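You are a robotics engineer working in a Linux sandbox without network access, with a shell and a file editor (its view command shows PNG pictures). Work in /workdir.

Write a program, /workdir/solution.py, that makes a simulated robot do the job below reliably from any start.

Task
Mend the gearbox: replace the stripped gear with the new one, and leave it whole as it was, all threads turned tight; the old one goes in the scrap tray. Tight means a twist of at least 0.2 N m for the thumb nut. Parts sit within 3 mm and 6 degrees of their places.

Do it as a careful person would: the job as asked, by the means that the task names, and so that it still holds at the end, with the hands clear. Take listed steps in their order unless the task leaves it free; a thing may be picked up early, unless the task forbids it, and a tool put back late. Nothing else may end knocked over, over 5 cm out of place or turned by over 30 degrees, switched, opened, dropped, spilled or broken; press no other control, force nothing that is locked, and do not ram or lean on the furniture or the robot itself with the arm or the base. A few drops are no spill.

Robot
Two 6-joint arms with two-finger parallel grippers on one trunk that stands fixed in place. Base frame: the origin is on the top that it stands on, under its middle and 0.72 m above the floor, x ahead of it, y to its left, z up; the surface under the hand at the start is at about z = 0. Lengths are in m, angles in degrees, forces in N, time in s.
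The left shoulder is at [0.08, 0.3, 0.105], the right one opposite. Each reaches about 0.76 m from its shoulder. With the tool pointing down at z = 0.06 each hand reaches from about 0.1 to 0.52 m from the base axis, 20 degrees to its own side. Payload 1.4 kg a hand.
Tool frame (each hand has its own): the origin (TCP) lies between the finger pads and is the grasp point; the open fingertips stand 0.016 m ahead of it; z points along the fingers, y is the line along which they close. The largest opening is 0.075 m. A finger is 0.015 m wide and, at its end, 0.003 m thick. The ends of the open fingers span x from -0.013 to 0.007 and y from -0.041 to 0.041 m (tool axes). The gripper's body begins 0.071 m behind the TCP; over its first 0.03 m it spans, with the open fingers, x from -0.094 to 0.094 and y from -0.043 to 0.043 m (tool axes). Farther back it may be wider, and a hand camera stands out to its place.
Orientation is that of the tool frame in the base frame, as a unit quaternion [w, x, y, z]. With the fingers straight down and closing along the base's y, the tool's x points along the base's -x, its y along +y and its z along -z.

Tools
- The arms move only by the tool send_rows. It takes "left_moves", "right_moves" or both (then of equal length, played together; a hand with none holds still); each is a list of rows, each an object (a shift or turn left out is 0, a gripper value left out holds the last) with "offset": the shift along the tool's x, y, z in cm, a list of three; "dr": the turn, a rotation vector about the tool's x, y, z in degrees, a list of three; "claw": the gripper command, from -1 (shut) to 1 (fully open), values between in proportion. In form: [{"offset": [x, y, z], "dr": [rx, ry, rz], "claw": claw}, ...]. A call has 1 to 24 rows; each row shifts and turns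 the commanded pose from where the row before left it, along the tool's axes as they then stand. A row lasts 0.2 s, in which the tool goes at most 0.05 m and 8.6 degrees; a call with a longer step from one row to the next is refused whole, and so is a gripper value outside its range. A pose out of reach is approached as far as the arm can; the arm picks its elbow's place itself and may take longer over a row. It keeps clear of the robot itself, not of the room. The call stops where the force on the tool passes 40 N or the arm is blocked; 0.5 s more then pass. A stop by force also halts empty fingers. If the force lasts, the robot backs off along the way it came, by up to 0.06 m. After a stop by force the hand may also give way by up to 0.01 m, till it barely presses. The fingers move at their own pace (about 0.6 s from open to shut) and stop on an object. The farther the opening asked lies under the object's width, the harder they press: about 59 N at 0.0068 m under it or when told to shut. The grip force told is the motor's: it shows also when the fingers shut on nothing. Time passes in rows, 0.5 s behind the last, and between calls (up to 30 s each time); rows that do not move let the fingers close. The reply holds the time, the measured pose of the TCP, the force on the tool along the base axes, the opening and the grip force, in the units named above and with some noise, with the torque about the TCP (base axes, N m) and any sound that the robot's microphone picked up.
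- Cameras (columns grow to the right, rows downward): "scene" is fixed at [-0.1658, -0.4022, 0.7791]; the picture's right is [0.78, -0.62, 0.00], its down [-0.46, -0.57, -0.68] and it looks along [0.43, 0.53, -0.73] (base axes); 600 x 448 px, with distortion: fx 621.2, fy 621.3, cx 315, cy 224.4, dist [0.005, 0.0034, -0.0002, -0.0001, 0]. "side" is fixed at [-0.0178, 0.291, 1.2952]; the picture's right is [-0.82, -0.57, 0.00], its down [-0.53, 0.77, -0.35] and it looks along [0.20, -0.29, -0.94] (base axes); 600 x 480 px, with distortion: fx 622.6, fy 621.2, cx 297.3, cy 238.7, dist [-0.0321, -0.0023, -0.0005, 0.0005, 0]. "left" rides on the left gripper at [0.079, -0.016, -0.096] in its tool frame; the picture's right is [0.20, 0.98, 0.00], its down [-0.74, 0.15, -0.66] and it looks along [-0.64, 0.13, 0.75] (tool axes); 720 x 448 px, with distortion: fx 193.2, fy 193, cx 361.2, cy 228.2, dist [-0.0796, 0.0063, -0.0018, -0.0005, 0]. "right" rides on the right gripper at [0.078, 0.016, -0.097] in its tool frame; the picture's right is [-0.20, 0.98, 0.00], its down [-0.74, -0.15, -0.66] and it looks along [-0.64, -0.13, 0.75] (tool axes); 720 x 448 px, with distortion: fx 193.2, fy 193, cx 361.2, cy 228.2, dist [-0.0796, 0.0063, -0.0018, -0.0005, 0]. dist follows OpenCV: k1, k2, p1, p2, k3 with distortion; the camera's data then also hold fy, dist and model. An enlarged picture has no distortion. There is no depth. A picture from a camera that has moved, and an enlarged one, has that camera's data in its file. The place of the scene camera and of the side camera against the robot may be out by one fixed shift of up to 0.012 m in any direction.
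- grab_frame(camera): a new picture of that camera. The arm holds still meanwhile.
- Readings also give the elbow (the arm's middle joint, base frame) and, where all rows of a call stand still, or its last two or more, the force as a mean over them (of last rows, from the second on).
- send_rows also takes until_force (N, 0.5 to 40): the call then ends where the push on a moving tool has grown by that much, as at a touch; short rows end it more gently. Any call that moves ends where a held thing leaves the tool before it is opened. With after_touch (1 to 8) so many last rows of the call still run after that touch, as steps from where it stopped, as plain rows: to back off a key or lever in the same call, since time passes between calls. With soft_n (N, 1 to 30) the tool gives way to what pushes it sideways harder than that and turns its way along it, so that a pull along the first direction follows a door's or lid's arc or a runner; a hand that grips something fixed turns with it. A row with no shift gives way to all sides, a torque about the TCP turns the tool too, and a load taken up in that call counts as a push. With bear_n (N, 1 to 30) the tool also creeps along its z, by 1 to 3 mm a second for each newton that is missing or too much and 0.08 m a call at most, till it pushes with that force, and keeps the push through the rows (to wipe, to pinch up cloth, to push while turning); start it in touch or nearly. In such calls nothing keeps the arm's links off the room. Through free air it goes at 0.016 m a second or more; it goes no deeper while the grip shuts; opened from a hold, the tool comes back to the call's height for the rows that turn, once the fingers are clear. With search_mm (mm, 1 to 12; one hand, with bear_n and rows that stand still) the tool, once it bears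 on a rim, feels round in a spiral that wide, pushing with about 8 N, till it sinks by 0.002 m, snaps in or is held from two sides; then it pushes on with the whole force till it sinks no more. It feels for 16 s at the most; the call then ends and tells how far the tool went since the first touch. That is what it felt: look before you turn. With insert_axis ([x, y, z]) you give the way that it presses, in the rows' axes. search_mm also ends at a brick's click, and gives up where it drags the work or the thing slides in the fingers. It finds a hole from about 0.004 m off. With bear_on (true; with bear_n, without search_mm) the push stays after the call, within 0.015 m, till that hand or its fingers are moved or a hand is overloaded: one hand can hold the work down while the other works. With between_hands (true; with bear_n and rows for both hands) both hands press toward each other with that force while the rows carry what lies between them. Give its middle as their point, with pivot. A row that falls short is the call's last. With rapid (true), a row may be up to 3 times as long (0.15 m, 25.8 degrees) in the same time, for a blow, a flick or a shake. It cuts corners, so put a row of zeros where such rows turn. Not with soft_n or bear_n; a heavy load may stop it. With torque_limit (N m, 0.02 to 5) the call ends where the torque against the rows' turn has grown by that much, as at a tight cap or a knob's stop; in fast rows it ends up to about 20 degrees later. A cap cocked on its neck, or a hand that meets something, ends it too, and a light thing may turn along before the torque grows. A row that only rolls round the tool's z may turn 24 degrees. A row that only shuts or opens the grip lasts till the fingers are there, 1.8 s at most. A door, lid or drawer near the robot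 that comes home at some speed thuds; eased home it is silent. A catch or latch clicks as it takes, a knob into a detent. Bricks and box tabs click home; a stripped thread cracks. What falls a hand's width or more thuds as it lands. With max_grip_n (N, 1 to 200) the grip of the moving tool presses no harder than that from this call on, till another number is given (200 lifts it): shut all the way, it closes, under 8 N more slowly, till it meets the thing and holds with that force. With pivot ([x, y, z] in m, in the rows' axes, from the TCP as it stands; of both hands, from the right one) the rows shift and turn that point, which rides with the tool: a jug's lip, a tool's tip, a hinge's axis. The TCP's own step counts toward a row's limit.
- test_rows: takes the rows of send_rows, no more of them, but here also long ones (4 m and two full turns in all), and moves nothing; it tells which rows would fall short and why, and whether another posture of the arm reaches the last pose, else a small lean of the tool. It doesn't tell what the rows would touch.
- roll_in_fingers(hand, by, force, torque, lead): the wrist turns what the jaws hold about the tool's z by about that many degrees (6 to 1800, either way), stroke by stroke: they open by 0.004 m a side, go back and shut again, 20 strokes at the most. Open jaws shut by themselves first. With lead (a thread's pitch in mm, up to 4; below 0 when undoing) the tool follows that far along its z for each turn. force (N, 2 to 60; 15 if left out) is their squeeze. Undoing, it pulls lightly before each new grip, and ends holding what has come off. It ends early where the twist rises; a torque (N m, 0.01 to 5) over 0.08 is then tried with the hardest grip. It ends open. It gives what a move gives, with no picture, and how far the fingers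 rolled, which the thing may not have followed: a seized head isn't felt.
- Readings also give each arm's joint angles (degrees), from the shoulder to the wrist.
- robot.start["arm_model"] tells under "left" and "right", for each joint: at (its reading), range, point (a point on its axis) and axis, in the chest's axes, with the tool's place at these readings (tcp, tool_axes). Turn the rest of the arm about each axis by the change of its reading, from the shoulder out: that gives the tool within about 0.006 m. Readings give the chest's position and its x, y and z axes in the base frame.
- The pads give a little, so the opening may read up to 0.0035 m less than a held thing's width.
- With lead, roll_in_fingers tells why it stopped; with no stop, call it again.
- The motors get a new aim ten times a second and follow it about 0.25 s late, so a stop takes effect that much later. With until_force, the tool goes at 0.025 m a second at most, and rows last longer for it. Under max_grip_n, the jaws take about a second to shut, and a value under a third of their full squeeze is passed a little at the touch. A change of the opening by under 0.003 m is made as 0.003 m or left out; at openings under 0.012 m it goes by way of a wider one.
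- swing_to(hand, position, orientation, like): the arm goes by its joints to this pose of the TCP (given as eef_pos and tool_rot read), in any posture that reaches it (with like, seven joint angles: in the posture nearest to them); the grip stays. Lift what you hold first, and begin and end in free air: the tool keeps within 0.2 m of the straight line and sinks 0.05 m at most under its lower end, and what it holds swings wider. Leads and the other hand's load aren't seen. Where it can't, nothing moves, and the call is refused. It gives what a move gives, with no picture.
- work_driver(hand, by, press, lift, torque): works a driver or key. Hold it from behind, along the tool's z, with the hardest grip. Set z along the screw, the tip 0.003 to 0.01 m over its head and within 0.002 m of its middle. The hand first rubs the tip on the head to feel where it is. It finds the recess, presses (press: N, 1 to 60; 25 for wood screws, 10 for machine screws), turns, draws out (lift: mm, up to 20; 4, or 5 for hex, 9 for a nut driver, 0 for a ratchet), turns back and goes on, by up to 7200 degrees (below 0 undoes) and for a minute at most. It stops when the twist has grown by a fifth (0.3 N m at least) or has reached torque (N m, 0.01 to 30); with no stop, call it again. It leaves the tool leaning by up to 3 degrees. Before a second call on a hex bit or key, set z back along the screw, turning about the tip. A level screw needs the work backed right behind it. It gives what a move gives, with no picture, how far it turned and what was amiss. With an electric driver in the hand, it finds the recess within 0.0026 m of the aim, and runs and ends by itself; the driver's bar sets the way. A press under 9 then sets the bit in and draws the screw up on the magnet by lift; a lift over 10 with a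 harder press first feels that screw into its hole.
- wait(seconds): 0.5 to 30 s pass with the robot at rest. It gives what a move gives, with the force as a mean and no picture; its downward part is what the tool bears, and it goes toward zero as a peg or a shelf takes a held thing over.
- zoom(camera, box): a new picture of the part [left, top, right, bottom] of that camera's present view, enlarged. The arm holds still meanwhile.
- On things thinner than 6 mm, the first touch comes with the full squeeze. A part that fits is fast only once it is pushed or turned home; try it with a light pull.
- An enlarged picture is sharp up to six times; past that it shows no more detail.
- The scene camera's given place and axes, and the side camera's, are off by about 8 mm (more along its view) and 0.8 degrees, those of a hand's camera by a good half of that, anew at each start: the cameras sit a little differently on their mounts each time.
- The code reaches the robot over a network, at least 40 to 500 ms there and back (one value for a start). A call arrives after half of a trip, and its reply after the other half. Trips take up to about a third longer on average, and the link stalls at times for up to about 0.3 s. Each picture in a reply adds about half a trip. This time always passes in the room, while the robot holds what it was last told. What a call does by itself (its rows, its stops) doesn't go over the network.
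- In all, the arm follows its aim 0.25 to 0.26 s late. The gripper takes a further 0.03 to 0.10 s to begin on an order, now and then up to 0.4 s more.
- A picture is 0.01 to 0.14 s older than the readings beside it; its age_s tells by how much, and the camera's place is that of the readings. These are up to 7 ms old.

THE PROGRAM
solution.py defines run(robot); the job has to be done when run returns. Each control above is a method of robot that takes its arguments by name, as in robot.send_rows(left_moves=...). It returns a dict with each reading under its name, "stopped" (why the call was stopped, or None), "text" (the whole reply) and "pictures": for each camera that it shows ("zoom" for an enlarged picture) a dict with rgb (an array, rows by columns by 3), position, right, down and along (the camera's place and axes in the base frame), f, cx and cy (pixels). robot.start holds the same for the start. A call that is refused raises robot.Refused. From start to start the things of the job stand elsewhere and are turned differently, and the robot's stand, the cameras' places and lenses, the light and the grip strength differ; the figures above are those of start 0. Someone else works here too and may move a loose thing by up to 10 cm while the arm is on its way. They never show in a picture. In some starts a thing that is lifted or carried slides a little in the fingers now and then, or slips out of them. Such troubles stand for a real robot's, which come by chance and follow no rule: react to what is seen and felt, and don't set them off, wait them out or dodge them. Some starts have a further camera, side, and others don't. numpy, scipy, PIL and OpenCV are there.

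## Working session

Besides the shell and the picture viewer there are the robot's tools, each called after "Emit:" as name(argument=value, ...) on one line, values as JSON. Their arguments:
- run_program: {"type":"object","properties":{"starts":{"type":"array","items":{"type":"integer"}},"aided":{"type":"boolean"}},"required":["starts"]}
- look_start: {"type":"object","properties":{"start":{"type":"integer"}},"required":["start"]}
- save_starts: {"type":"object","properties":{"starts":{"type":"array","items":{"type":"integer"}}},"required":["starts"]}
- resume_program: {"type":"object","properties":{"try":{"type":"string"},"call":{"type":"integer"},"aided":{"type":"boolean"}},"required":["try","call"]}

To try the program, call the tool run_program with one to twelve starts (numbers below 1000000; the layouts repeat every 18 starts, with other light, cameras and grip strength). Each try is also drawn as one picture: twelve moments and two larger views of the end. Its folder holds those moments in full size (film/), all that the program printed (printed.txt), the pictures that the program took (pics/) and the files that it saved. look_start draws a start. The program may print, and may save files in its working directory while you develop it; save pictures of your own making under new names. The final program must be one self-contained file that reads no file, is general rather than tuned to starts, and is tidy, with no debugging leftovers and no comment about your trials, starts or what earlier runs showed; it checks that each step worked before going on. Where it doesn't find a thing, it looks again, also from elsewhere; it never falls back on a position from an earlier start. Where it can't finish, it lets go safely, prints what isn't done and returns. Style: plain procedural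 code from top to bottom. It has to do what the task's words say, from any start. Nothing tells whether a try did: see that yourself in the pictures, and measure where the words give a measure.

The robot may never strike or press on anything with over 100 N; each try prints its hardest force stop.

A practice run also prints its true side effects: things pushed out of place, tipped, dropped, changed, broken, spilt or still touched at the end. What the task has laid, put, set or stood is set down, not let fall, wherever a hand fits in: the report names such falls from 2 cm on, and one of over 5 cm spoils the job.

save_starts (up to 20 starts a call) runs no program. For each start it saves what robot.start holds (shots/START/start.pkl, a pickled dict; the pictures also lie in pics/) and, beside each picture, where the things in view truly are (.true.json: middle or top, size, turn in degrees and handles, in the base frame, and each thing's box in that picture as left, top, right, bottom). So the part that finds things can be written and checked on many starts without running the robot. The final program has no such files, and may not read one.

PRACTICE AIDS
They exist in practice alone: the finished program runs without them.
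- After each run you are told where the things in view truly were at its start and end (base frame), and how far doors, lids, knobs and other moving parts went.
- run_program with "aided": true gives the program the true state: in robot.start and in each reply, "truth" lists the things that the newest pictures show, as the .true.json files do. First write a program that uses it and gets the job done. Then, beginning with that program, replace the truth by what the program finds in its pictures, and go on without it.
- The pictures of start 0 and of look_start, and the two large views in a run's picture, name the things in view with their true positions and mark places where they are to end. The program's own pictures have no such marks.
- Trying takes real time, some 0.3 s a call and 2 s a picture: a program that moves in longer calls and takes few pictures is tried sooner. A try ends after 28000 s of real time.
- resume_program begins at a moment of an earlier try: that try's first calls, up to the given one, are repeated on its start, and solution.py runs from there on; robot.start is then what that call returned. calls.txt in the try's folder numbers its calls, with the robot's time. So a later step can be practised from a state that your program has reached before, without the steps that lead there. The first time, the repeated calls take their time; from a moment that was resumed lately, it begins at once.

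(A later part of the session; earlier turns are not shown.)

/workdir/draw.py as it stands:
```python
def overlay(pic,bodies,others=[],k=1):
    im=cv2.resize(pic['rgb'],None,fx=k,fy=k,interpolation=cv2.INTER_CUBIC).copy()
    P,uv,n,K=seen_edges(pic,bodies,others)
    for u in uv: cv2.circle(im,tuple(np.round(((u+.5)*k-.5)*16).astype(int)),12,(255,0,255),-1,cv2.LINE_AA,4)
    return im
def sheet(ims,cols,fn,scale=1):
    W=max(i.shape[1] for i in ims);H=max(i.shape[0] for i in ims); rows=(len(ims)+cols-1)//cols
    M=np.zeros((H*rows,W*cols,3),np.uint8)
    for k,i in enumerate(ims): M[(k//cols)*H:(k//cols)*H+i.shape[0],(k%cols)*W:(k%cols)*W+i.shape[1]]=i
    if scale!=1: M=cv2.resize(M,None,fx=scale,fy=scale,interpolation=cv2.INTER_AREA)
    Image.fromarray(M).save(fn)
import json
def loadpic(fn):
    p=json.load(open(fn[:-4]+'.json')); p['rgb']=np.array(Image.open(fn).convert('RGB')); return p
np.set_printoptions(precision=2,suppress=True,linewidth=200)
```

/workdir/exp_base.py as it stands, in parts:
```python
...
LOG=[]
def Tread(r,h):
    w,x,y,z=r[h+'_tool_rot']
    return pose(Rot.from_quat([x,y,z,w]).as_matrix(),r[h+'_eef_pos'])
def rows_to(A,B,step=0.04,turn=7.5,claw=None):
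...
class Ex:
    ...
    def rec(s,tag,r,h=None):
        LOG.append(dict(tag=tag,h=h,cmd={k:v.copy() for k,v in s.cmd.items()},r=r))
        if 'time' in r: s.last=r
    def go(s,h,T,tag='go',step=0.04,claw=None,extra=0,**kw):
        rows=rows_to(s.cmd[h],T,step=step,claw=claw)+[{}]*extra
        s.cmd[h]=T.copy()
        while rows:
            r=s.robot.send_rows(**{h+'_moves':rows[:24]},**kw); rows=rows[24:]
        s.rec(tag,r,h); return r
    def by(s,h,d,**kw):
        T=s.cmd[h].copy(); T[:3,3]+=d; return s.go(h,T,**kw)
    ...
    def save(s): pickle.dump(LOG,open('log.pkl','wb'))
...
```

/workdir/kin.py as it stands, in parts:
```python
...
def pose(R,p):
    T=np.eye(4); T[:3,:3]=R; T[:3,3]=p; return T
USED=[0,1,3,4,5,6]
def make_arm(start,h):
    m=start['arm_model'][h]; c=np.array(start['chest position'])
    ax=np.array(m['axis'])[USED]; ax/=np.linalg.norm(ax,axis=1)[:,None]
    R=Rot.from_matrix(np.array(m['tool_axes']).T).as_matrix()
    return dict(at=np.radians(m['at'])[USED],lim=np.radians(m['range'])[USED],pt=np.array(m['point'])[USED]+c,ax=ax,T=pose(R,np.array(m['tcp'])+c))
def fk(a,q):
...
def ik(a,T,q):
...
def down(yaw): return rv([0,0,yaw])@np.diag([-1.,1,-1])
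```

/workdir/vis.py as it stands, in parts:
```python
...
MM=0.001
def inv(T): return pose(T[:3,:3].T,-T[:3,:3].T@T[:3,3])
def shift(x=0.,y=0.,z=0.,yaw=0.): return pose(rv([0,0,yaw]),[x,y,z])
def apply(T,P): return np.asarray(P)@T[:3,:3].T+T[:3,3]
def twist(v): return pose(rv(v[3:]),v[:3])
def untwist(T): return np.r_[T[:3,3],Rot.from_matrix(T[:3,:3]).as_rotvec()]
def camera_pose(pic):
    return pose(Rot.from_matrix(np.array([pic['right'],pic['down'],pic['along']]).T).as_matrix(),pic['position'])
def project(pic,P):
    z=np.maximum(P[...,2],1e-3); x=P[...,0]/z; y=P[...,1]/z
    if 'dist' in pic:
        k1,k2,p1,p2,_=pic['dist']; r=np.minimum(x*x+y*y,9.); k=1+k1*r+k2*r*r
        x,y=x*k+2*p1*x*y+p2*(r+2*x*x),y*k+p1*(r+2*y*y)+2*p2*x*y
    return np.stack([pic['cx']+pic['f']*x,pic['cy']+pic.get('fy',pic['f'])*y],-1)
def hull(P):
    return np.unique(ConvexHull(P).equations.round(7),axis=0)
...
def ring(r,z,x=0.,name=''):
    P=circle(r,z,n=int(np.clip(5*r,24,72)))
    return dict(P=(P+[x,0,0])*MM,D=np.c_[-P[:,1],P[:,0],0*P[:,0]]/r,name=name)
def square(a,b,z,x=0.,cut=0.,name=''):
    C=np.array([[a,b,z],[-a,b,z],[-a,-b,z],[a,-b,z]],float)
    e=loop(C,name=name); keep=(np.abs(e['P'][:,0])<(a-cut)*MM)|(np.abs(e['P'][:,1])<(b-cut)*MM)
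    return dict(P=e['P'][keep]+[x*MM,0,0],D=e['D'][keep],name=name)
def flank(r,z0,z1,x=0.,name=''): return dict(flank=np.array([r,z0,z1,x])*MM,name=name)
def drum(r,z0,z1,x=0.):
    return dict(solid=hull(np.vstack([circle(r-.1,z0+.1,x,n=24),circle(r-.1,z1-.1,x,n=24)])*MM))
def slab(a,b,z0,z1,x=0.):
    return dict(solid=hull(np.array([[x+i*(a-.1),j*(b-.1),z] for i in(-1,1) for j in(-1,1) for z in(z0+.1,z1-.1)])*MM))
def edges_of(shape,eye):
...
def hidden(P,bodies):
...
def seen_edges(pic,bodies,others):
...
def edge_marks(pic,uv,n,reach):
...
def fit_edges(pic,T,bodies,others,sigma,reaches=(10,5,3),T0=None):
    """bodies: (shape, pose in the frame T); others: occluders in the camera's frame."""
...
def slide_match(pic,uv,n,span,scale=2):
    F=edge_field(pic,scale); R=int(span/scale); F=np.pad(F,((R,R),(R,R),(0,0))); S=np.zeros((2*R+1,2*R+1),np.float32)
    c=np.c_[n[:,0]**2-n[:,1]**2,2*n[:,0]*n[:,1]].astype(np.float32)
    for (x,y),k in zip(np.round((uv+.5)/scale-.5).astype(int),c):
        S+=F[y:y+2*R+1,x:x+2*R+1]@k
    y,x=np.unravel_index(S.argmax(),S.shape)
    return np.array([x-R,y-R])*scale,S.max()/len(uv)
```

View /workdir/v/a.png

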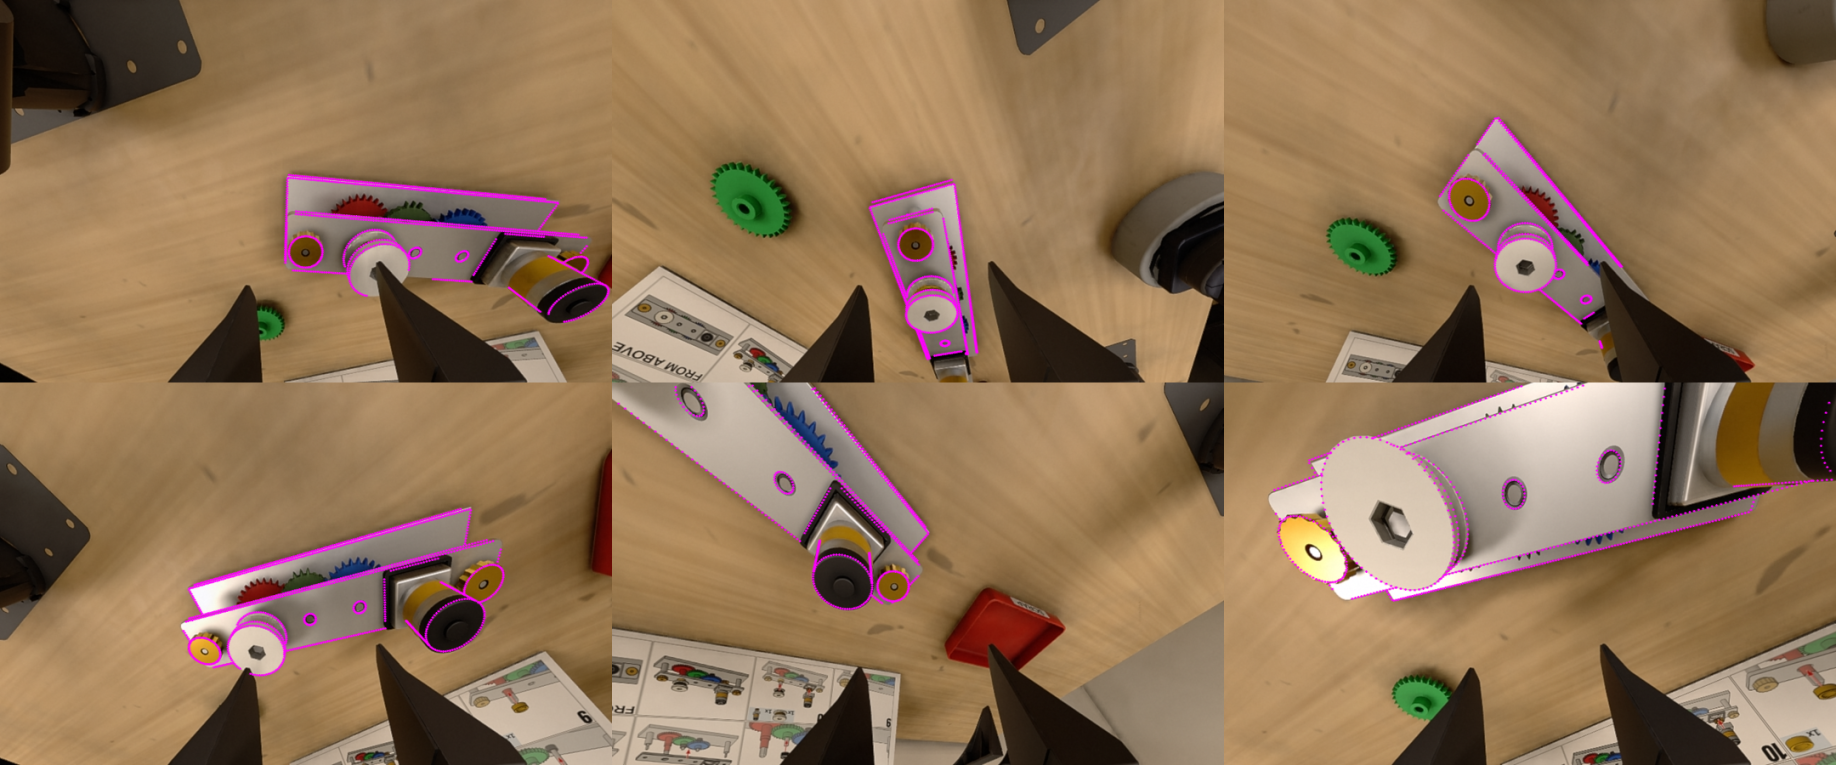

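```bash
cd /workdir; cat >> draw.py <<'E'
def rectify(pic,T,mode,x,half,lo,hi,k=10,z=0):
    """T part->camera. mode 'side': plane through axis facing the camera; 'top': plane z"""
    eye=inv(T)[:3,3]; a=np.arctan2(eye[1],eye[0]-x*MM); s=np.array([-np.sin(a),np.cos(a),0])
    U,V=np.meshgrid((np.arange(2*half*k)+.5)/k-half,hi-(np.arange((hi-lo)*k)+.5)/k)
    P=(np.array([x,0,0])+U[...,None]*s+V[...,None]*np.array([0,0,1.])) if mode=='side' else np.dstack([U+x,V,0*U+z])
    uv=project(pic,apply(T,P*MM)).astype(np.float32)
    im=cv2.remap(pic['rgb'],uv[...,0],uv[...,1],cv2.INTER_CUBIC)
    im=(255*(im/255.)**.65).astype(np.uint8); g=im.copy()
    for v in range(int(np.ceil(lo/5))*5,hi,5):
        cv2.line(g,(0,(hi-v)*k),(2*half*k,(hi-v)*k),(0,255,255),1); cv2.putText(im,str(v),(0,(hi-v)*k-1),0,.4,(255,0,255),1);cv2.putText(g,str(v),(0,(hi-v)*k-1),0,.4,(255,0,255),1)
    for u in range(-(half//5)*5,half,5):
        cv2.line(g,((u+half)*k,0),((u+half)*k,(hi-lo)*k),(0,255,255) if u else (255,0,0),1)
    return cv2.addWeighted(im,.7,g,.3,0)
def robust(pic,T,bodies,oth=[],sig=[.02]*3+[.1]*3,span=60,rolls=(-3,0,3)):
    best=None
    for roll in rolls:
        T1=twist(np.r_[0,0,0,0,0,np.radians(roll)])@T
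        P,uv,n,K=seen_edges(pic,[(s,T1@B) for s,B in bodies],oth)
        if len(P)<12: continue
        d,sc=slide_match(pic,uv,n,span)
        T1=twist(np.r_[np.r_[d/pic['f']*P[:,2].mean(),0],0,0,0])@T1
        f=fit_edges(pic,T1,bodies,oth,sig,(14,10,5,3))
        if best is None or f['share']>best['share']: best=f
    return best
E
cat > t2.py <<'E'
for f in('kin','exp_base','vis','draw','model0'): exec(open(f+'.py').read())
ims=[]
for d,W in(('runs/003_start4',shift(.316,-.17,0,np.radians(-76))),('runs/003_start1',shift(.235,.218,0,np.radians(-129)))):
    for i in(1,2,3):
        pic=loadpic(f'{d}/pics/00{i}_zoom.json'[:-5]+'.png'); T=inv(camera_pose(pic))@W
        f=robust(pic,T,[(BOX,np.eye(4))],span=100,sig=[.02]*3+[.015]*3,rolls=(0,)); print(f['share'])
        if i==1: ims.append(rectify(pic,f['T'],'side',UM,30,55,140,8))
        if i==3: ims.append(rectify(pic,f['T'],'side',UR,30,55,115,10))
        if i==1 and '1' in d[-1]: ims.append(rectify(pic,f['T'],'side',-112,20,50,90,15))
        if i==3 and '4' in d[-1]: ims.append(rectify(pic,f['T'],'side',112,20,50,90,15))
sheet(ims,3,'v/a.png')
E
python3 t2.py
```

```text
0.4909715601958903
0.6763060496730792
0.5905284581262149
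0.4920037634499293
0.6545676074924298
0.5714290011214377
```

View /workdir/v/a.png

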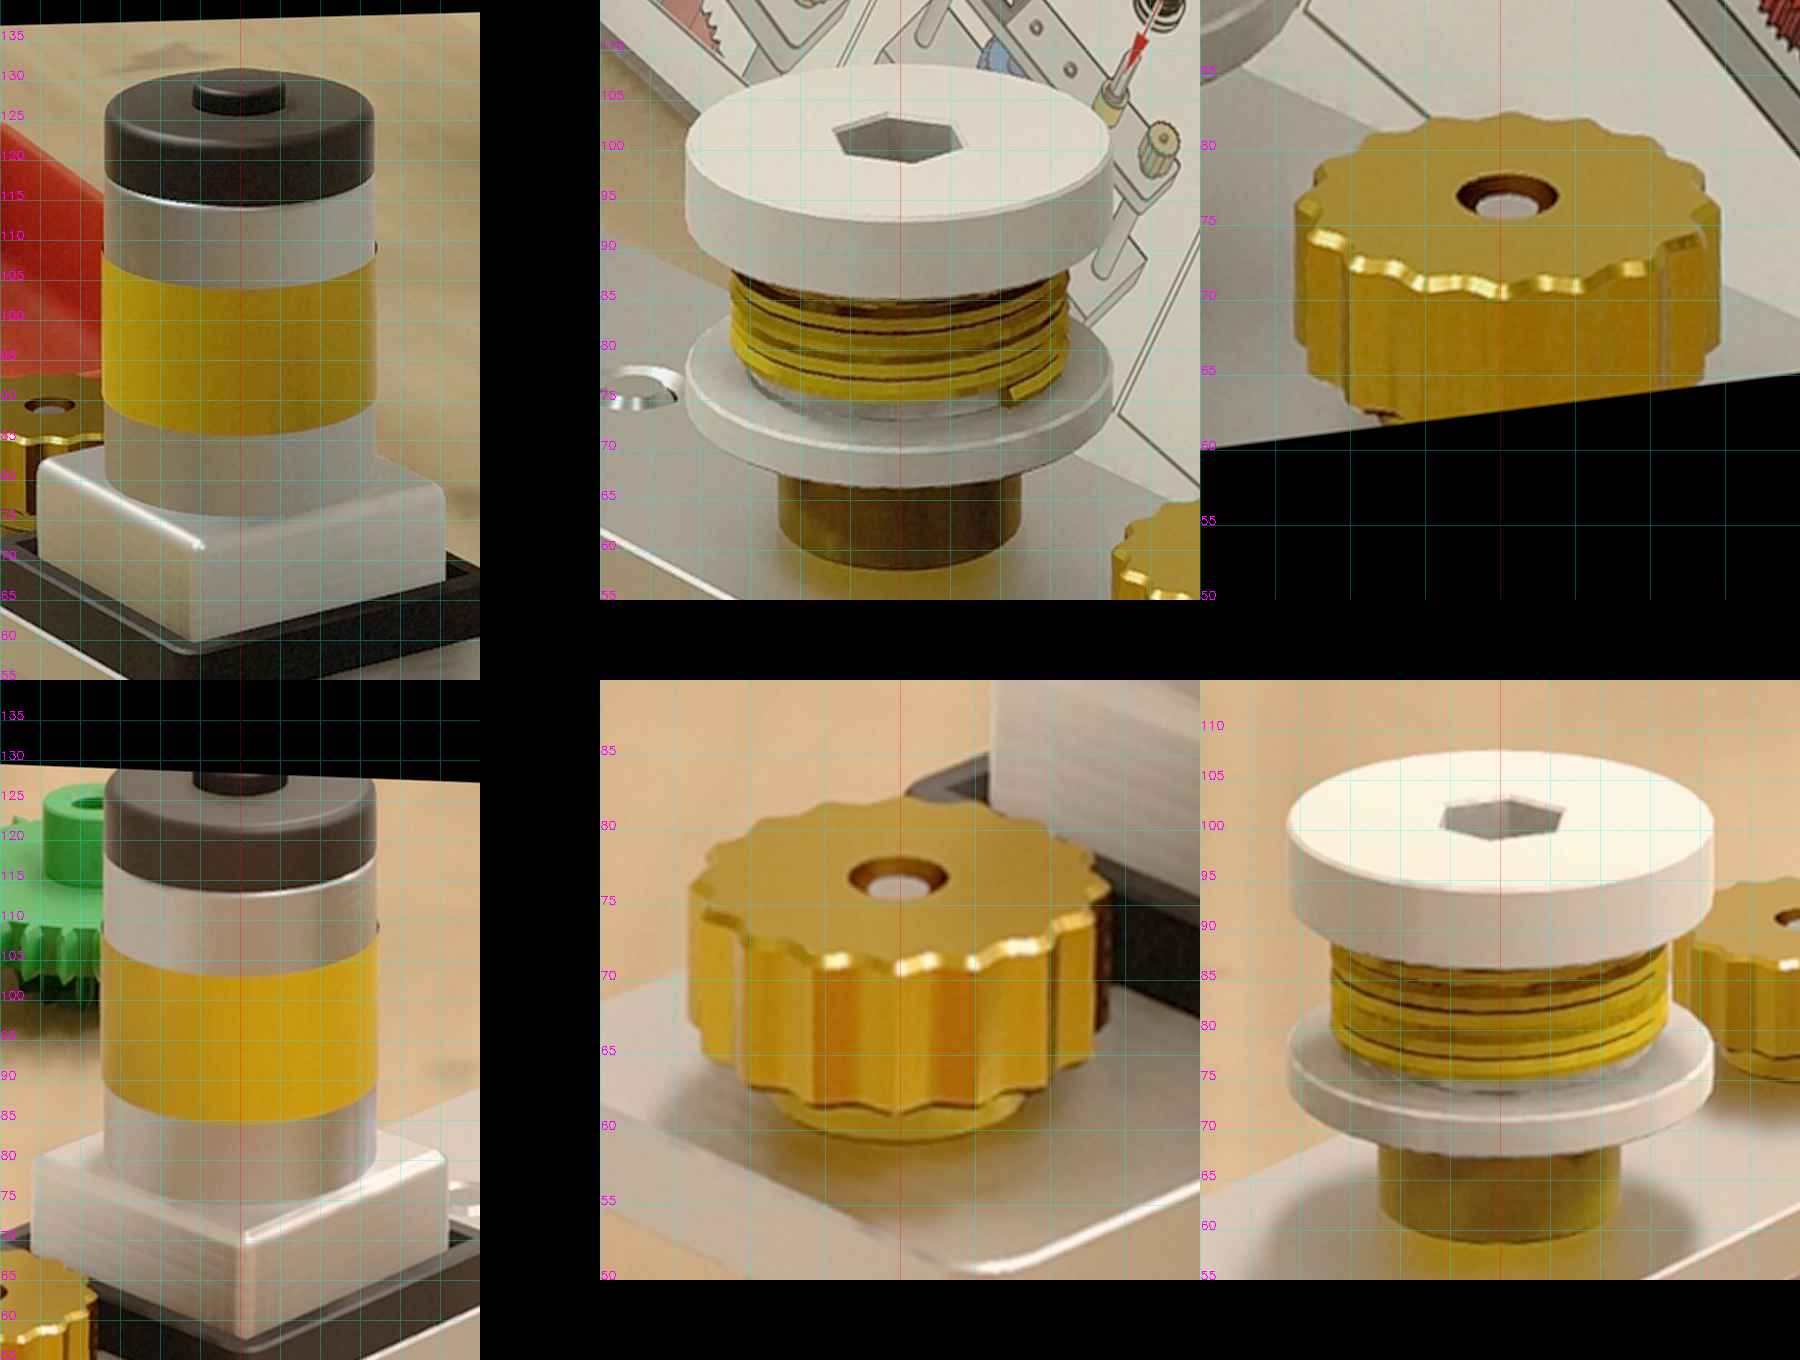

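```bash
cd /workdir; cat > model0.py <<'E'
UB,UG,UR,UM=-24.5,18,60.5,-67
BOX=[square(130,40,14,name='base top'),square(130,40,0,name='base bot'),slab(130,40,0,14),
 square(128,24,63,cut=5,name='cov top'),square(128,24,56,cut=5,name='cov bot'),slab(128,24,56,63),
 ring(21,101,UR,'spool top'),ring(21,93,UR,'spool fl'),drum(21,93,101,UR),drum(21,75,78,UR),drum(17,78,94,UR),ring(21,75,UR,'spool bot'),drum(12,63,73,UR),ring(12,63,UR,'collar bot'),
 drum(17,81,127,UM),ring(17,126.5,UM,'mot top'),flank(17,82,126,UM,'mot fl'),ring(17,119,UM,'cap'),ring(17.1,109,UM,'band1'),ring(17.1,90.5,UM,'band0'),slab(19,19,70,81,UM),slab(22,22,63,70,UM),square(22.5,22.5,63,UM,3,'sock bot'),
 drum(13.5,66,77,112),drum(13.5,66,77,-112),ring(13.3,77,112,'nutB'),ring(13.3,77,-112,'nutA'),ring(5.2,63,UB,'holeB'),ring(5.2,63,UG,'holeG'),
 drum(32,14,24,UR),drum(32,24,34,UG),drum(32,34,44,UB),drum(8,14,56,112),drum(8,14,56,-112),flank(8,14,56,112,'pilB'),flank(8,14,56,-112,'pilA')]
def fingers(opening):
    out=[]
    for s in(-1,1):
        P=[[x,s*(opening/2/MM+y),z] for z,x0,x1,y1 in((18,-10,7,5),(-60,-48,34,26),(-75,-48,34,28)) for x in(x0,x1) for y in(-2,y1)]
        out.append(dict(solid=hull(np.array(P)*MM)))
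    out.append(slab(42,50,-110,-70))
    return out
E
cat > t3.py <<'E'
for f in('kin','exp_base','vis','draw','model0'): exec(open(f+'.py').read())
from scipy.optimize import least_squares
L=pickle.load(open('runs/005_start3/log.pkl','rb')); st=pickle.load(open('shots/3/start.pkl','rb')); A=make_arm(st,'right')
W=shift(.248,-.05,0,np.radians(-108)); obs=[]
for l in L:
    if 'pic' not in l or l['tag'][0]!='r' or l['tag'][-1]!='z' or l['tag']>'r13z': continue
    pic=l['pic']; C=camera_pose(pic); M=Tread(l['last'],'right'); H=inv(C)@M; oth=[(fingers(.075),H)]
    f=robust(pic,inv(C)@W,[(BOX,np.eye(4))],oth)
    q=np.radians(l['last']['right_joint angles'])[USED]
    print(l['tag'],(untwist(inv(fk(A,q)[0])@M)*([1000]*3+[57.3]*3)),untwist(inv(H))*([1000]*3+[57.3]*3),'%.2f'%f['share'],np.sqrt(np.diag(np.linalg.inv(f['info'])))*([1000]*3+[57.3]*3))
    obs.append((C,inv(H),f,q))
X0=obs[0][1]
obs=[(ik(A,C@inv(X0),q)[0],f) for C,X,f,q in obs]
def grav(q):
    T,J,P=fk(A,q); c=[(P[1]+P[2])/2,(P[2]+P[3])/2,T[:3,3]-.13*T[:3,2]]; m=[1.2,1.,1.]
    t=np.zeros(6)
    for j in range(1,5):
        for k in range(min(j-1,2),3): t[j]+=np.cross(c[k]-P[j],[0,0,-9.8*m[k]])@J[3:,j]
    return t
def res(x,raw=False):
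    W=shift(x[0],x[1],0,x[2]); out=[]
    for q,f in obs:
        C=fk(A,q+x[3:9]+x[15:21]*grav(q))[0]@twist(x[9:15])@X0
        e=untwist(inv(f['T'])@inv(C)@W)
        if raw: out.append(untwist(inv(C@inv(X0))@W@inv(f['T'])@inv(X0))*([1000]*3+[57.3]*3))
        else: out.append(e/([.0005]*3+[.003]*3))
    if raw: return np.array(out)
    return np.r_[np.concatenate(out),x[3:9]/.03,x[9:12]/.004,x[12:15]/.008,x[15:21]/.003,(x[:2]-[.248,-.05])/.0005,(x[2]-np.radians(-108))/.006]
r=least_squares(res,np.r_[.248,-.05,np.radians(-108),np.zeros(18)]); x=r.x
print(x[:2]*1000,np.degrees(x[2:9]),x[9:12]*1000,np.degrees(x[12:15]),np.degrees(x[15:]));print(res(x,True))
pickle.dump(twist(x[9:15])@X0,open('X3.pkl','wb'))
E
python3 t3.py
```

```text
r00z [ 0.05 -0.09 -0.14 -0.07 -0.01  0.06] [ 78.26  16.65 -96.52 -29.5  -36.25  96.65] 0.63 [0.14 0.09 0.14 0.07 0.08 0.04]
r01z [ 0.56 -0.22 -0.08 -0.08  0.09  0.05] [ 77.37  16.76 -96.31 -29.54 -36.28  96.69] 0.72 [0.2  0.12 0.29 0.11 0.12 0.07]
r02z [ 0.05  0.15  0.02 -0.06  0.02 -0.03] [ 78.02  15.89 -96.71 -29.49 -36.32  96.78] 0.75 [0.19 0.1  0.64 0.13 0.18 0.06]
r03z [ 0.01 -0.09 -0.52  0.04  0.01  0.01] [ 77.47  15.67 -95.78 -29.55 -36.29  96.75] 0.74 [0.17 0.08 0.3  0.1  0.12 0.05]
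r04z [ 0.16 -0.1  -0.13 -0.01 -0.05 -0.11] [ 77.48  16.86 -96.51 -29.56 -36.22  96.82] 0.74 [0.19 0.12 0.29 0.1  0.14 0.07]
r05z [-0.08 -0.18 -0.1   0.01 -0.01 -0.08] [ 78.61  17.   -96.51 -29.53 -36.22  96.8 ] 0.61 [0.1  0.08 0.12 0.06 0.07 0.04]
r06z [ 0.02  0.06 -0.61 -0.03  0.02 -0.04] [ 78.51  16.8  -96.64 -29.73 -36.09  96.83] 0.63 [0.1  0.09 0.14 0.07 0.08 0.04]
r07z [ 0.02 -0.19 -0.33 -0.01  0.01  0.01] [ 78.06  16.73 -96.21 -29.56 -36.25  96.81] 0.74 [0.11 0.06 0.15 0.05 0.09 0.03]
r08z [ 0.35 -0.33 -0.22  0.05  0.13  0.09] [ 77.79  16.57 -96.15 -29.66 -36.3   96.78] 0.76 [0.18 0.09 0.18 0.07 0.11 0.04]
r09z [ 0.38  0.67 -0.1  -0.03  0.04  0.07] [ 77.67  15.18 -96.49 -29.58 -36.27  96.71] 0.73 [0.13 0.07 0.15 0.06 0.1  0.03]
r10z [ 0.29 -0.21  0.16  0.02  0.03 -0.05] [ 76.93  16.14 -96.18 -29.54 -36.31  96.77] 0.76 [0.26 0.09 0.24 0.07 0.16 0.05]
r11z [-0.09 -0.01  0.3  -0.05  0.03  0.03] [ 77.66  16.91 -95.9  -29.64 -36.32  96.75] 0.64 [0.16 0.12 0.26 0.08 0.1  0.08]
r12z [ 0.05 -0.03 -0.41  0.    0.01 -0.14] [ 78.24  16.9  -96.21 -29.59 -36.23  96.9 ] 0.68 [0.13 0.06 0.13 0.05 0.08 0.03]
r13z [ 0.29  0.12 -0.24  0.02  0.07 -0.05] [ 78.29  16.76 -96.18 -29.65 -36.2   96.77] 0.60 [0.09 0.05 0.1  0.04 0.07 0.02]
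[249.26 -48.4 ] [-107.89    0.34   -0.73   -1.81    0.34   -0.79    1.77] [-3.38 -3.97  6.29] [0.02 0.21 0.17] [-0.    0.02  0.35  0.06 -0.29  0.  ]
[[-1.67 -0.67 -1.09 -0.36  0.88  0.05]
 [ 0.71  0.25 -1.15  0.33 -0.01  0.35]
 [-2.39 -0.81 -0.67 -0.71  1.17  0.11]
 [-0.25  0.83 -0.31  0.42  0.14  0.08]
 [ 0.73  0.25 -0.17 -0.13 -0.09  0.02]
 [-0.83  0.16 -0.55 -0.11  0.43 -0.42]
 [-1.75 -0.13 -0.57 -0.09  0.28 -0.  ]
 [ 0.79  0.64 -0.75  0.25 -0.43  0.04]
 [ 0.69  0.73  0.19  0.45 -0.04  0.28]
 [-0.93  0.56  1.32  0.26 -0.15  0.43]
 [-0.47  2.1   1.23  0.22 -0.35 -0.11]
 [ 3.03  1.71  0.78  0.17 -0.33 -0.72]
 [ 0.62  0.61  0.31  0.38 -0.24 -0.15]
 [ 0.03 -0.58 -1.63 -0.23 -0.26 -0.2 ]]
```

```bash
cd /workdir; cat > t4.py <<'E'
for f in('kin','exp_base','vis','draw','model0'): exec(open(f+'.py').read())
L=pickle.load(open('runs/004_start3/log.pkl','rb')); X=pickle.load(open('X3.pkl','rb')); print(X[:3,3]*1000)
ims=[]
for l in L:
    if 'pic' in l and l['tag'] in('f1','f0','f-1'):
        pic=l['pic']; o=l['last']['right_opening']/2
        for s in(-1,1):
            if o<.001 and s==1: continue
            # rectify on the inner pad plane
            k=9; U,V=np.meshgrid((np.arange(50*k)+.5)/k-25,30-(np.arange(60*k)+.5)/k)
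            P=np.dstack([U*MM,0*U+s*o,V*MM]); uv=project(pic,apply(inv(X),P)).astype(np.float32)
            im=cv2.remap(pic['rgb'],uv[...,0],uv[...,1],cv2.INTER_CUBIC); im=(255*(im/255.)**.45).astype(np.uint8); g=im.copy()
            for v in range(-30,30,5): cv2.line(g,(0,(30-v)*k),(50*k,(30-v)*k),(0,255,255) if v else (255,0,0),1)
            for u in range(-25,25,5): cv2.line(g,((u+25)*k,0),((u+25)*k,60*k),(0,255,255) if u else (255,0,0),1)
            ims.append(cv2.addWeighted(im,.75,g,.25,0))
sheet(ims[:4],4,'v/a.png')
E
python3 t4.py
```

```text
[ 74.47  12.94 -90.51]
```

View /workdir/v/a.png

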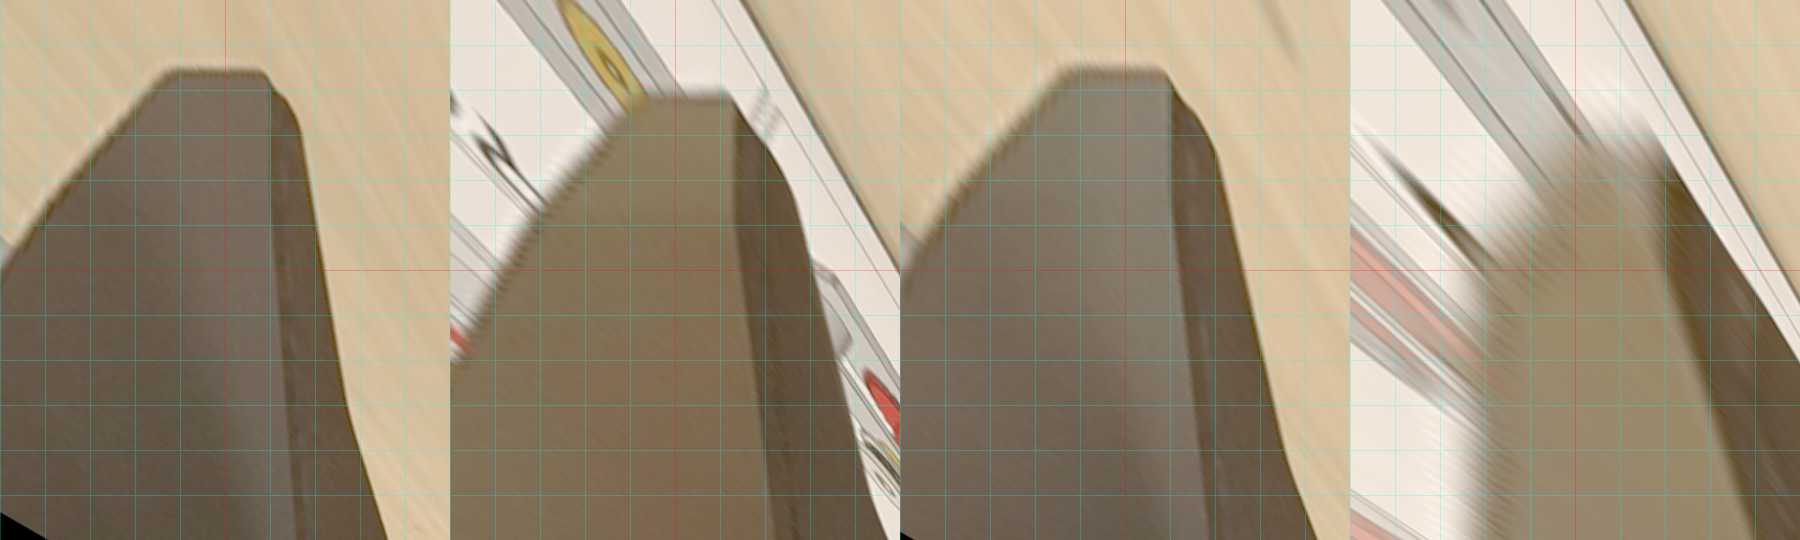

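```bash
cd /workdir; cat > e3.py <<'E'
def run(robot):
    e=Ex(robot); h='right'; A=make_arm(robot.start,h); rng=np.random.default_rng(0)
    try:
        print(robot.test_rows(right_moves=[{'offset':[0,0,1]},{'offset':[-60,0,0]}])['text'])
        def swing(T):
            x,y,z,w=Rot.from_matrix(T[:3,:3]).as_quat()
            r=robot.swing_to(hand=h,position=list(map(float,T[:3,3])),orientation=[float(v) for v in (w,x,y,z)]); e.cmd[h]=T.copy(); e.rec('swing',r,h); return r
        def jrows(qs):
            rows=[]
            for q in qs:
                T=fk(A,q)[0]; rows+=rows_to(e.cmd[h],T); e.cmd[h]=T
            return rows
        for p in ([0.33,-0.38,0.08],[0.44,-0.30,0.08]):
            T0=pose(down(0),p); r=swing(T0); print(r['time'])
            for amp,n in ((1.5,12),(1.0,12),(1.0,6),(2.,20)):
              for k in range(6):
                T=T0.copy(); T[:3,3]+=rng.uniform(-.008,.008,3); e.go(h,T,tag='go')
                q=ik(A,T,A['at'])[0]
                qs=[q+np.radians(amp)*(1-i/n)*(-1)**i*np.array([1,1,-1,1,1,1]) for i in range(n)]+[q]
                r=robot.send_rows(right_moves=jrows(qs)); e.rec(f'd{amp}_{n}',r,h)
            for k in range(6):
                T=T0.copy(); T[:3,3]+=rng.uniform(-.008,.008,3); r=e.go(h,T,tag='go')
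                for i in range(5):
                    r=e.by(h,T[:3,3]-r[h+'_eef_pos'],tag=f'i{i}')
                    LOG[-1]['target']=T
        swing(pose(down(0),[0.33,-0.38,0.035]))
        for F in (4,8):
            r=robot.send_rows(right_moves=[{'offset':[0,0,.3]}]*12,until_force=F); print(r['stopped'],r['time'],r['right_eef_pos'],r['right_contact_force'])
            r=robot.send_rows(right_moves=[{}]*3); print(r['stopped'],r['time'],r['right_eef_pos'],r['right_contact_force'])
            r=robot.send_rows(right_moves=[{'offset':[0,0,-2]}]); print(r['stopped'],r['time'],r['right_eef_pos'],r['right_contact_force'])
        r=robot.send_rows(right_moves=[{}]*15,bear_n=4); print(r['text'].split('\n')[-3:],r['stopped'],r['time'],r['right_eef_pos'],r['right_contact_force'])
        r=robot.send_rows(right_moves=[{}]*3); print(r['stopped'],r['time'],r['right_eef_pos'],r['right_contact_force'])
        r=robot.send_rows(right_moves=[{'offset':[0,0,-2]}]); print(r['stopped'],r['time'],r['right_eef_pos'],r['right_contact_force'])
    finally: e.save()
E
cat kin.py exp_base.py e3.py > solution.py
```

```text
(no output)
```

Emit:
run_program(starts=[6])

```text
start 6: the program ran to its end; ended at 287 s after 181 calls; force stops 0; side effects: none; picture: runs/006_start6/film.png
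truly, at the start (base frame, m): gearbox base middle [0.203, -0.041, 0.038], turned -80.0 degrees; output gear middle [0.213, -0.1, 0.054], turned -80.0 degrees; gear middle [0.258, -0.254, 0.016], turned -114.0 degrees; blue gear middle [0.198, -0.017, 0.04], turned -80.0 degrees; pillar middle [0.183, 0.07, 0.035], turned -80.0 degrees; gearbox cover middle [0.203, -0.041, 0.063], turned -80.0 degrees; thumb nut middle [0.183, 0.07, 0.07], turned -80.0 degrees; thumb nut middle [0.222, -0.151, 0.07], turned -80.0 degrees; winch motor middle [0.191, 0.025, 0.082], turned -80.0 degrees; spool middle [0.213, -0.1, 0.088], turned -80.0 degrees; stripped gear middle [0.206, -0.058, 0.03], turned -80.0 degrees; scrap tray top [0.324, 0.26, 0.004], turned -87.0 degrees; scrap tray middle [0.324, 0.26, 0.015], turned -87.0 degrees; leaflet middle [0.547, 0.022, 0.133], turned -89.0 degrees
truly, at the end (base frame, m): gearbox base middle [0.203, -0.041, 0.038], turned -80.0 degrees; output gear middle [0.213, -0.1, 0.054], turned -80.0 degrees; gear middle [0.258, -0.254, 0.016], turned -114.0 degrees; blue gear middle [0.198, -0.017, 0.04], turned -80.0 degrees; pillar middle [0.183, 0.07, 0.035], turned -80.0 degrees; gearbox cover middle [0.203, -0.041, 0.063], turned -80.0 degrees; thumb nut middle [0.183, 0.07, 0.07], turned -80.0 degrees; thumb nut middle [0.222, -0.151, 0.07], turned -80.0 degrees; winch motor middle [0.191, 0.025, 0.082], turned -80.0 degrees; spool middle [0.213, -0.1, 0.088], turned -80.0 degrees; stripped gear middle [0.206, -0.058, 0.03], turned -80.0 degrees; scrap tray top [0.324, 0.26, 0.004], turned -87.0 degrees; scrap tray middle [0.324, 0.26, 0.015], turned -87.0 degrees; leaflet middle [0.547, 0.022, 0.133], turned -89.0 degrees
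right hand would fall short: row 2 (row 2: joint 4 at its end (1 is at the shoulder); short by 0.541 m and 0.0 degrees; no clear posture reaches the last pose from here)
1.3
136.1
stopped in row 10 (right hand): the force on the tool changed by as much as was asked; the commanded pose now lies on the row's line, as far along as the tool got 274.0 [0.3304, -0.3804, 0.017] [0.8, 0.7, 0.2]
None 275.3 [0.3304, -0.3804, 0.017] [-1.1, 0.7, -0.3]
None 276.1 [0.3276, -0.379, 0.0301] [0.0, -0.4, -2.4]
stopped in row 12 (right hand): the force on the tool changed by as much as was asked; the commanded pose now lies on the row's line, as far along as the tool got 279.2 [0.3293, -0.38, 0.0165] [-1.5, -0.4, 0.1]
None 280.5 [0.3294, -0.3803, 0.0165] [-0.3, 0.6, 0.9]
None 281.4 [0.3276, -0.3794, 0.0301] [-0.6, 0.7, -1.5]
["right joints allow a turn about the tool's z of: [140.0, -100.0]", 'chest position: [-0.0001, 0.0001, 0.1051]', 'chest axes: [[1.0, 0.0, 0.0001], [0.0, 1.0, -0.0001], [-0.0001, 0.0001, 1.0]]'] None 285.1 [0.332, -0.3807, 0.0162] [0.7, -1.7, 6.3]
None 286.4 [0.332, -0.3806, 0.0162] [0.9, 0.2, 6.4]
None 287.2 [0.3253, -0.3791, 0.0212] [-0.2, -0.4, -2.6]
```

```bash
cd /workdir; cat > an2.py <<'E'
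import sys,pickle,collections
exec(open('kin.py').read()); exec(open('exp_base.py').read())
np.set_printoptions(precision=2,suppress=True,linewidth=200)
d=sys.argv[1]; s=pickle.load(open('shots/%s/start.pkl'%(int(d.split('start')[1].strip('/'))%18),'rb'))
L=pickle.load(open(d+'/log.pkl','rb')); G=collections.defaultdict(list)
for l in L:
    if 'pic' in l: continue
    h=l['h']; a=make_arm(s,h); r=l['r']
    q=np.radians(r[h+'_joint angles'])[USED]
    qc,_=ik(a,l['cmd'][h],q); M=Tread(r,h); qm,_=ik(a,M,q)
    G[(l['cmd'][h][0,3]>.39,l['tag'])].append(np.r_[(M[:3,3]-l.get('target',l['cmd'][h])[:3,3])*1000,np.degrees(qm-qc)])
for k,v in G.items(): print(k[1],len(v),np.mean(v,0),np.std(v,0))
E
python3 an2.py runs/006_start6
```

```text
swing 2 [ 1.    0.4  -1.25  0.17  0.83 -0.63  0.41  0.15  0.34] [0.7  0.2  0.15 0.01 0.08 0.14 0.03 0.13 0.05]
go 30 [-0.94 -0.04 -0.4  -0.03  0.02  0.11  0.1  -0.02 -0.22] [1.85 1.34 2.74 0.22 0.63 0.53 0.41 0.08 0.33]
d1.5_12 6 [-0.51  0.27 -0.69  0.04  0.05  0.13 -0.02 -0.   -0.08] [0.56 0.16 0.21 0.05 0.09 0.11 0.13 0.05 0.13]
d1.0_12 6 [-0.48 -0.1  -0.62 -0.02  0.09  0.06  0.03 -0.01 -0.19] [0.55 0.14 0.71 0.09 0.16 0.07 0.08 0.11 0.1 ]
d1.0_6 6 [ 0.16 -0.26 -0.33 -0.02  0.07 -0.01 -0.03 -0.05 -0.35] [0.53 0.16 1.01 0.04 0.21 0.18 0.1  0.13 0.1 ]
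d2.0_20 6 [-0.78  0.15 -0.4   0.03  0.07  0.05  0.14 -0.01 -0.33] [0.52 0.2  0.3  0.04 0.11 0.14 0.09 0.04 0.11]
i0 6 [-0.09  0.03 -0.53  0.05 -0.06  0.24  0.08  0.01 -0.15] [0.89 0.46 0.84 0.25 0.58 0.39 0.28 0.06 0.43]
i1 6 [ 0.38  0.01 -0.19  0.05 -0.05  0.25 -0.02 -0.01 -0.12] [0.82 0.41 0.77 0.22 0.56 0.48 0.32 0.06 0.42]
i2 6 [ 0.31 -0.05  0.04  0.06  0.03  0.14  0.03 -0.01 -0.1 ] [0.83 0.32 0.87 0.21 0.41 0.4  0.34 0.05 0.39]
i3 6 [ 0.33 -0.1   0.09  0.06  0.07  0.06  0.02 -0.   -0.09] [0.84 0.51 0.88 0.16 0.42 0.36 0.22 0.05 0.34]
i4 6 [-0.06  0.03 -0.23  0.06  0.14  0.04  0.06 -0.02 -0.1 ] [0.71 0.4  0.97 0.13 0.48 0.43 0.27 0.04 0.3 ]
swing 1 [-1.   -0.3   2.9  -0.13 -1.02  0.86 -0.52 -0.35 -0.59] [0. 0. 0. 0. 0. 0. 0. 0. 0.]
go 30 [-0.35  0.29 -1.61  0.04  0.08  0.27 -0.19 -0.06 -0.18] [1.25 1.75 4.03 0.25 0.85 0.48 0.37 0.11 0.36]
d1.5_12 6 [-0.56 -0.05 -1.78 -0.03  0.17  0.18 -0.07 -0.06 -0.06] [0.36 0.28 0.99 0.05 0.15 0.17 0.15 0.09 0.09]
d1.0_12 6 [ 0.12  0.28 -1.76  0.06  0.15  0.18 -0.24  0.02 -0.13] [0.62 0.43 1.93 0.07 0.35 0.14 0.12 0.08 0.11]
d1.0_6 6 [ 0.09  0.81 -2.13  0.14  0.14  0.28 -0.32  0.02 -0.11] [0.32 0.25 2.04 0.06 0.37 0.13 0.06 0.08 0.05]
d2.0_20 6 [-0.17  0.96 -1.4   0.14  0.19  0.05 -0.03 -0.06 -0.22] [0.21 0.46 0.46 0.06 0.04 0.13 0.11 0.06 0.08]
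i0 6 [ 0.95  0.55  0.1   0.06 -0.01  0.29 -0.3  -0.11 -0.36] [1.26 0.46 1.41 0.22 0.53 0.57 0.24 0.   0.42]
i1 6 [ 0.63  0.04 -0.17  0.07  0.19  0.01 -0.2  -0.11 -0.41] [1.13 0.41 1.77 0.2  0.51 0.39 0.35 0.   0.32]
i2 6 [ 0.05  0.05 -0.57  0.07  0.38 -0.15 -0.08 -0.11 -0.38] [1.53 0.33 1.06 0.18 0.25 0.52 0.36 0.   0.32]
i3 6 [ 0.    0.12  0.06  0.09  0.41 -0.21 -0.03 -0.11 -0.37] [0.63 0.31 2.89 0.15 0.26 0.4  0.31 0.   0.24]
i4 6 [-0.38  0.12 -0.62  0.11  0.44 -0.09 -0.06 -0.11 -0.35] [0.75 0.12 1.51 0.14 0.25 0.54 0.33 0.   0.23]
```

```bash
cd /workdir
cat > bundle.py <<'E'
def bundle(views,par,free,build,iters=4,reach=4,psig=1.5,verbose=True):
    """views: dict(pic,T,others,key,sigma,T0,arg); views that share key share a pose (6 dof, twist on the right of T)."""
    par=dict(par); p0=dict(par); keys=sorted({v['key'] for v in views},key=str); k=len(free)
    for it in range(iters):
        N=k+6*len(keys); H=np.zeros((N,N)); g=np.zeros(N); sq=0; cnt=0; done=set()
        for v in views:
            pic,T=v['pic'],v['T']; eye=inv(T)[:3,3]; sh=build(par,v.get('arg'))
            p,d,K=edges_of(sh,eye); P=apply(T,p); uv=project(pic,P); h,w=pic['rgb'].shape[:2]
            ok=(P[:,2]>.02)&(uv[:,0]>3)&(uv[:,0]<w-4)&(uv[:,1]>3)&(uv[:,1]<h-4); ok[ok]=~hidden(P[ok],[(sh,T)]+v['others'])
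            if ok.sum()<5: continue
            t=project(pic,P+d@T[:3,:3].T*1e-4)-uv; t/=np.linalg.norm(t,axis=1)[:,None]; n=np.c_[-t[:,1],t[:,0]][ok]; uv=uv[ok]
            at,s=edge_marks(pic,uv,n,reach); sg=max(.8,reach/2*.6**it); wv=s*np.exp(-.5*(at/sg)**2); tot=wv.sum(1); r=(wv*at).sum(1)/(tot+1e-9); wt=tot/(tot+.25)*v.get('w',1)
            J=[]
            for f in free:
                q=dict(par); q[f]+=1e-5; p2=edges_of(build(q,v.get('arg')),eye)[0]
                J.append(((project(pic,apply(T,p2[ok]))-uv)*n).sum(1)/1e-5 if len(p2)==len(p) else np.zeros(len(uv)))
            J+=[((project(pic,apply(T@twist(e),p[ok]))-uv)*n).sum(1)/1e-5 for e in np.eye(6)*1e-5]
            J=np.array(J).T; i0=k+6*keys.index(v['key']); ix=np.r_[np.arange(k),i0+np.arange(6)]
            H[np.ix_(ix,ix)]+=J.T@(J*wt[:,None]); g[ix]+=J.T@(wt*r); sq+=(wt*r*r).sum(); cnt+=wt.sum()
            if v['key'] not in done:
                done.add(v['key']); pr=1/np.array(v['sigma'])**2; H[ix[k:],ix[k:]]+=pr; g[ix[k:]]-=pr*untwist(inv(v['T0'])@T)
        H[np.arange(k),np.arange(k)]+=1/psig**2; g[:k]-=np.array([par[f]-p0[f] for f in free])/psig**2
        H+=1e-6*np.eye(N); x=np.linalg.solve(H,g)
        for f,dx in zip(free,x): par[f]+=dx
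        for v in views: i0=k+6*keys.index(v['key']); v['T']=v['T']@twist(x[i0:i0+6])
    if verbose:
        sd=np.sqrt(np.diag(np.linalg.inv(H)))[:k]
        print('rms %.2f n %d'%(np.sqrt(sq/cnt),cnt),' '.join('%s=%.2f(%.2f)'%(f,par[f],s) for f,s in zip(free,sd)))
    return par
E
cat >> vis.py <<'E'
def path(C,step=1.,name=''):
    C=np.asarray(C,float); P=[];D=[]
    for a,b in zip(C[:-1],C[1:]):
        n=max(1,int(round(np.linalg.norm(b-a)/step)))
        P.append(a+(b-a)*((np.arange(n)+.5)/n)[:,None]); D.append(np.tile((b-a)/np.linalg.norm(b-a),(n,1)))
    return dict(P=np.vstack(P)*MM,D=np.vstack(D),name=name)
E
cat > t5.py <<'E'
for f in('kin','exp_base','vis','draw','model0','bundle'): exec(open(f+'.py').read())
par=dict(xa=-7,xc=-25,xd=-45,yd=1.5,xf=5.5,xg=8,yg=.5,y0=2.5,y1=4.5,y2=7,y3=16,y4=25,zt=16,xe=13,ye=1.5)
def build(p,o):
    out=[]
    for s in(-1,1):
        def P(*pts): return [[x,s*(o/2/MM+y),z] for x,y,z in pts]
        out+=[path(P((-5,0,p['zt']),(4,0,p['zt'])),.6),path(P((p['xa'],0,15),(p['xc'],0,-5),(p['xd'],p['yd'],-30))),
              path(P((p['xf'],0,14),(p['xf'],0,2),(p['xg'],p['yg'],-20))),
              path(P((p['xf'],p['y0'],14),(p['xf'],p['y1'],4),(6.5,p['y2'],-8))),path(P((7,p['y2']+1,-10),(9,p['y3'],-28),(12,p['y4'],-45))),
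              path(P((p['xf'],.3,p['zt']-.3),(p['xf'],1.8,p['zt']-.3)),.4),
              dict(solid=hull(np.array(P((-5,.3,15),(5,.3,15),(5,1.8,15),(-24,.3,-5),(5.2,.3,-5),(5.2,4,-5),(-24,4,-5)))*MM)),dict(solid=hull(np.array(P((-24,.3,-5),(5.2,.3,-5),(5.2,4,-5),(-24,4,-5),(-55,3,-50),(9,3,-50),(9,18,-50)))*MM))]
    return out
X=pickle.load(open('X3.pkl','rb')); X[2,3]=-.0955; X[0,3]=.0745
L=pickle.load(open('runs/004_start3/log.pkl','rb')); views=[]
for l in L:
    if 'pic' in l and l['tag'][0]=='f' and l['tag']!='f-1': views.append(dict(pic=l['pic'],T=inv(X),T0=inv(X),others=[],key='3',sigma=[.0005,.002,.003]+[.004]*3,arg=l['last']['right_opening']))
L=pickle.load(open('runs/005_start3/log.pkl','rb'))
for l in L:
    if 'pic' in l and l['tag'] in('r00z','r06z','r13z','r14z'): views.append(dict(views[0],pic=l['pic'],arg=.075))
free=['xa','xc','xd','xf','xg','y0','y1','y2','y3','y4']
par=bundle(views,par,free,build,6,14,3); par=bundle(views,par,free,build,5,5,3)
print(untwist(inv(views[0]['T']))*([1000]*3+[57.3]*3))
ims=[]
for v in views[:3]:
    p=dict(v['pic']); p['rgb']=(255*(p['rgb']/255.)**.6).astype(np.uint8); ims.append(overlay(p,[(build(par,v['arg']),v['T'])])[100:,130:650])
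sheet(ims,3,'v/a.png',1.2); pickle.dump((par,views),open('fing.pkl','wb'))
E
python3 t5.py
```

```text
rms 0.55 n 1292 xa=-4.21(0.27) xc=-19.97(0.20) xd=-41.24(0.31) xf=9.02(0.14) xg=11.08(0.14) y0=2.90(0.07) y1=4.82(0.05) y2=8.19(0.10) y3=18.21(0.19) y4=31.18(0.32)
rms 0.54 n 1335 xa=-4.03(0.28) xc=-19.51(0.20) xd=-40.81(0.30) xf=9.13(0.15) xg=11.06(0.14) y0=2.91(0.07) y1=4.80(0.05) y2=8.28(0.11) y3=17.53(0.19) y4=31.90(0.33)
[ 78.54  13.1  -95.01 -29.46 -36.57  97.04]
```

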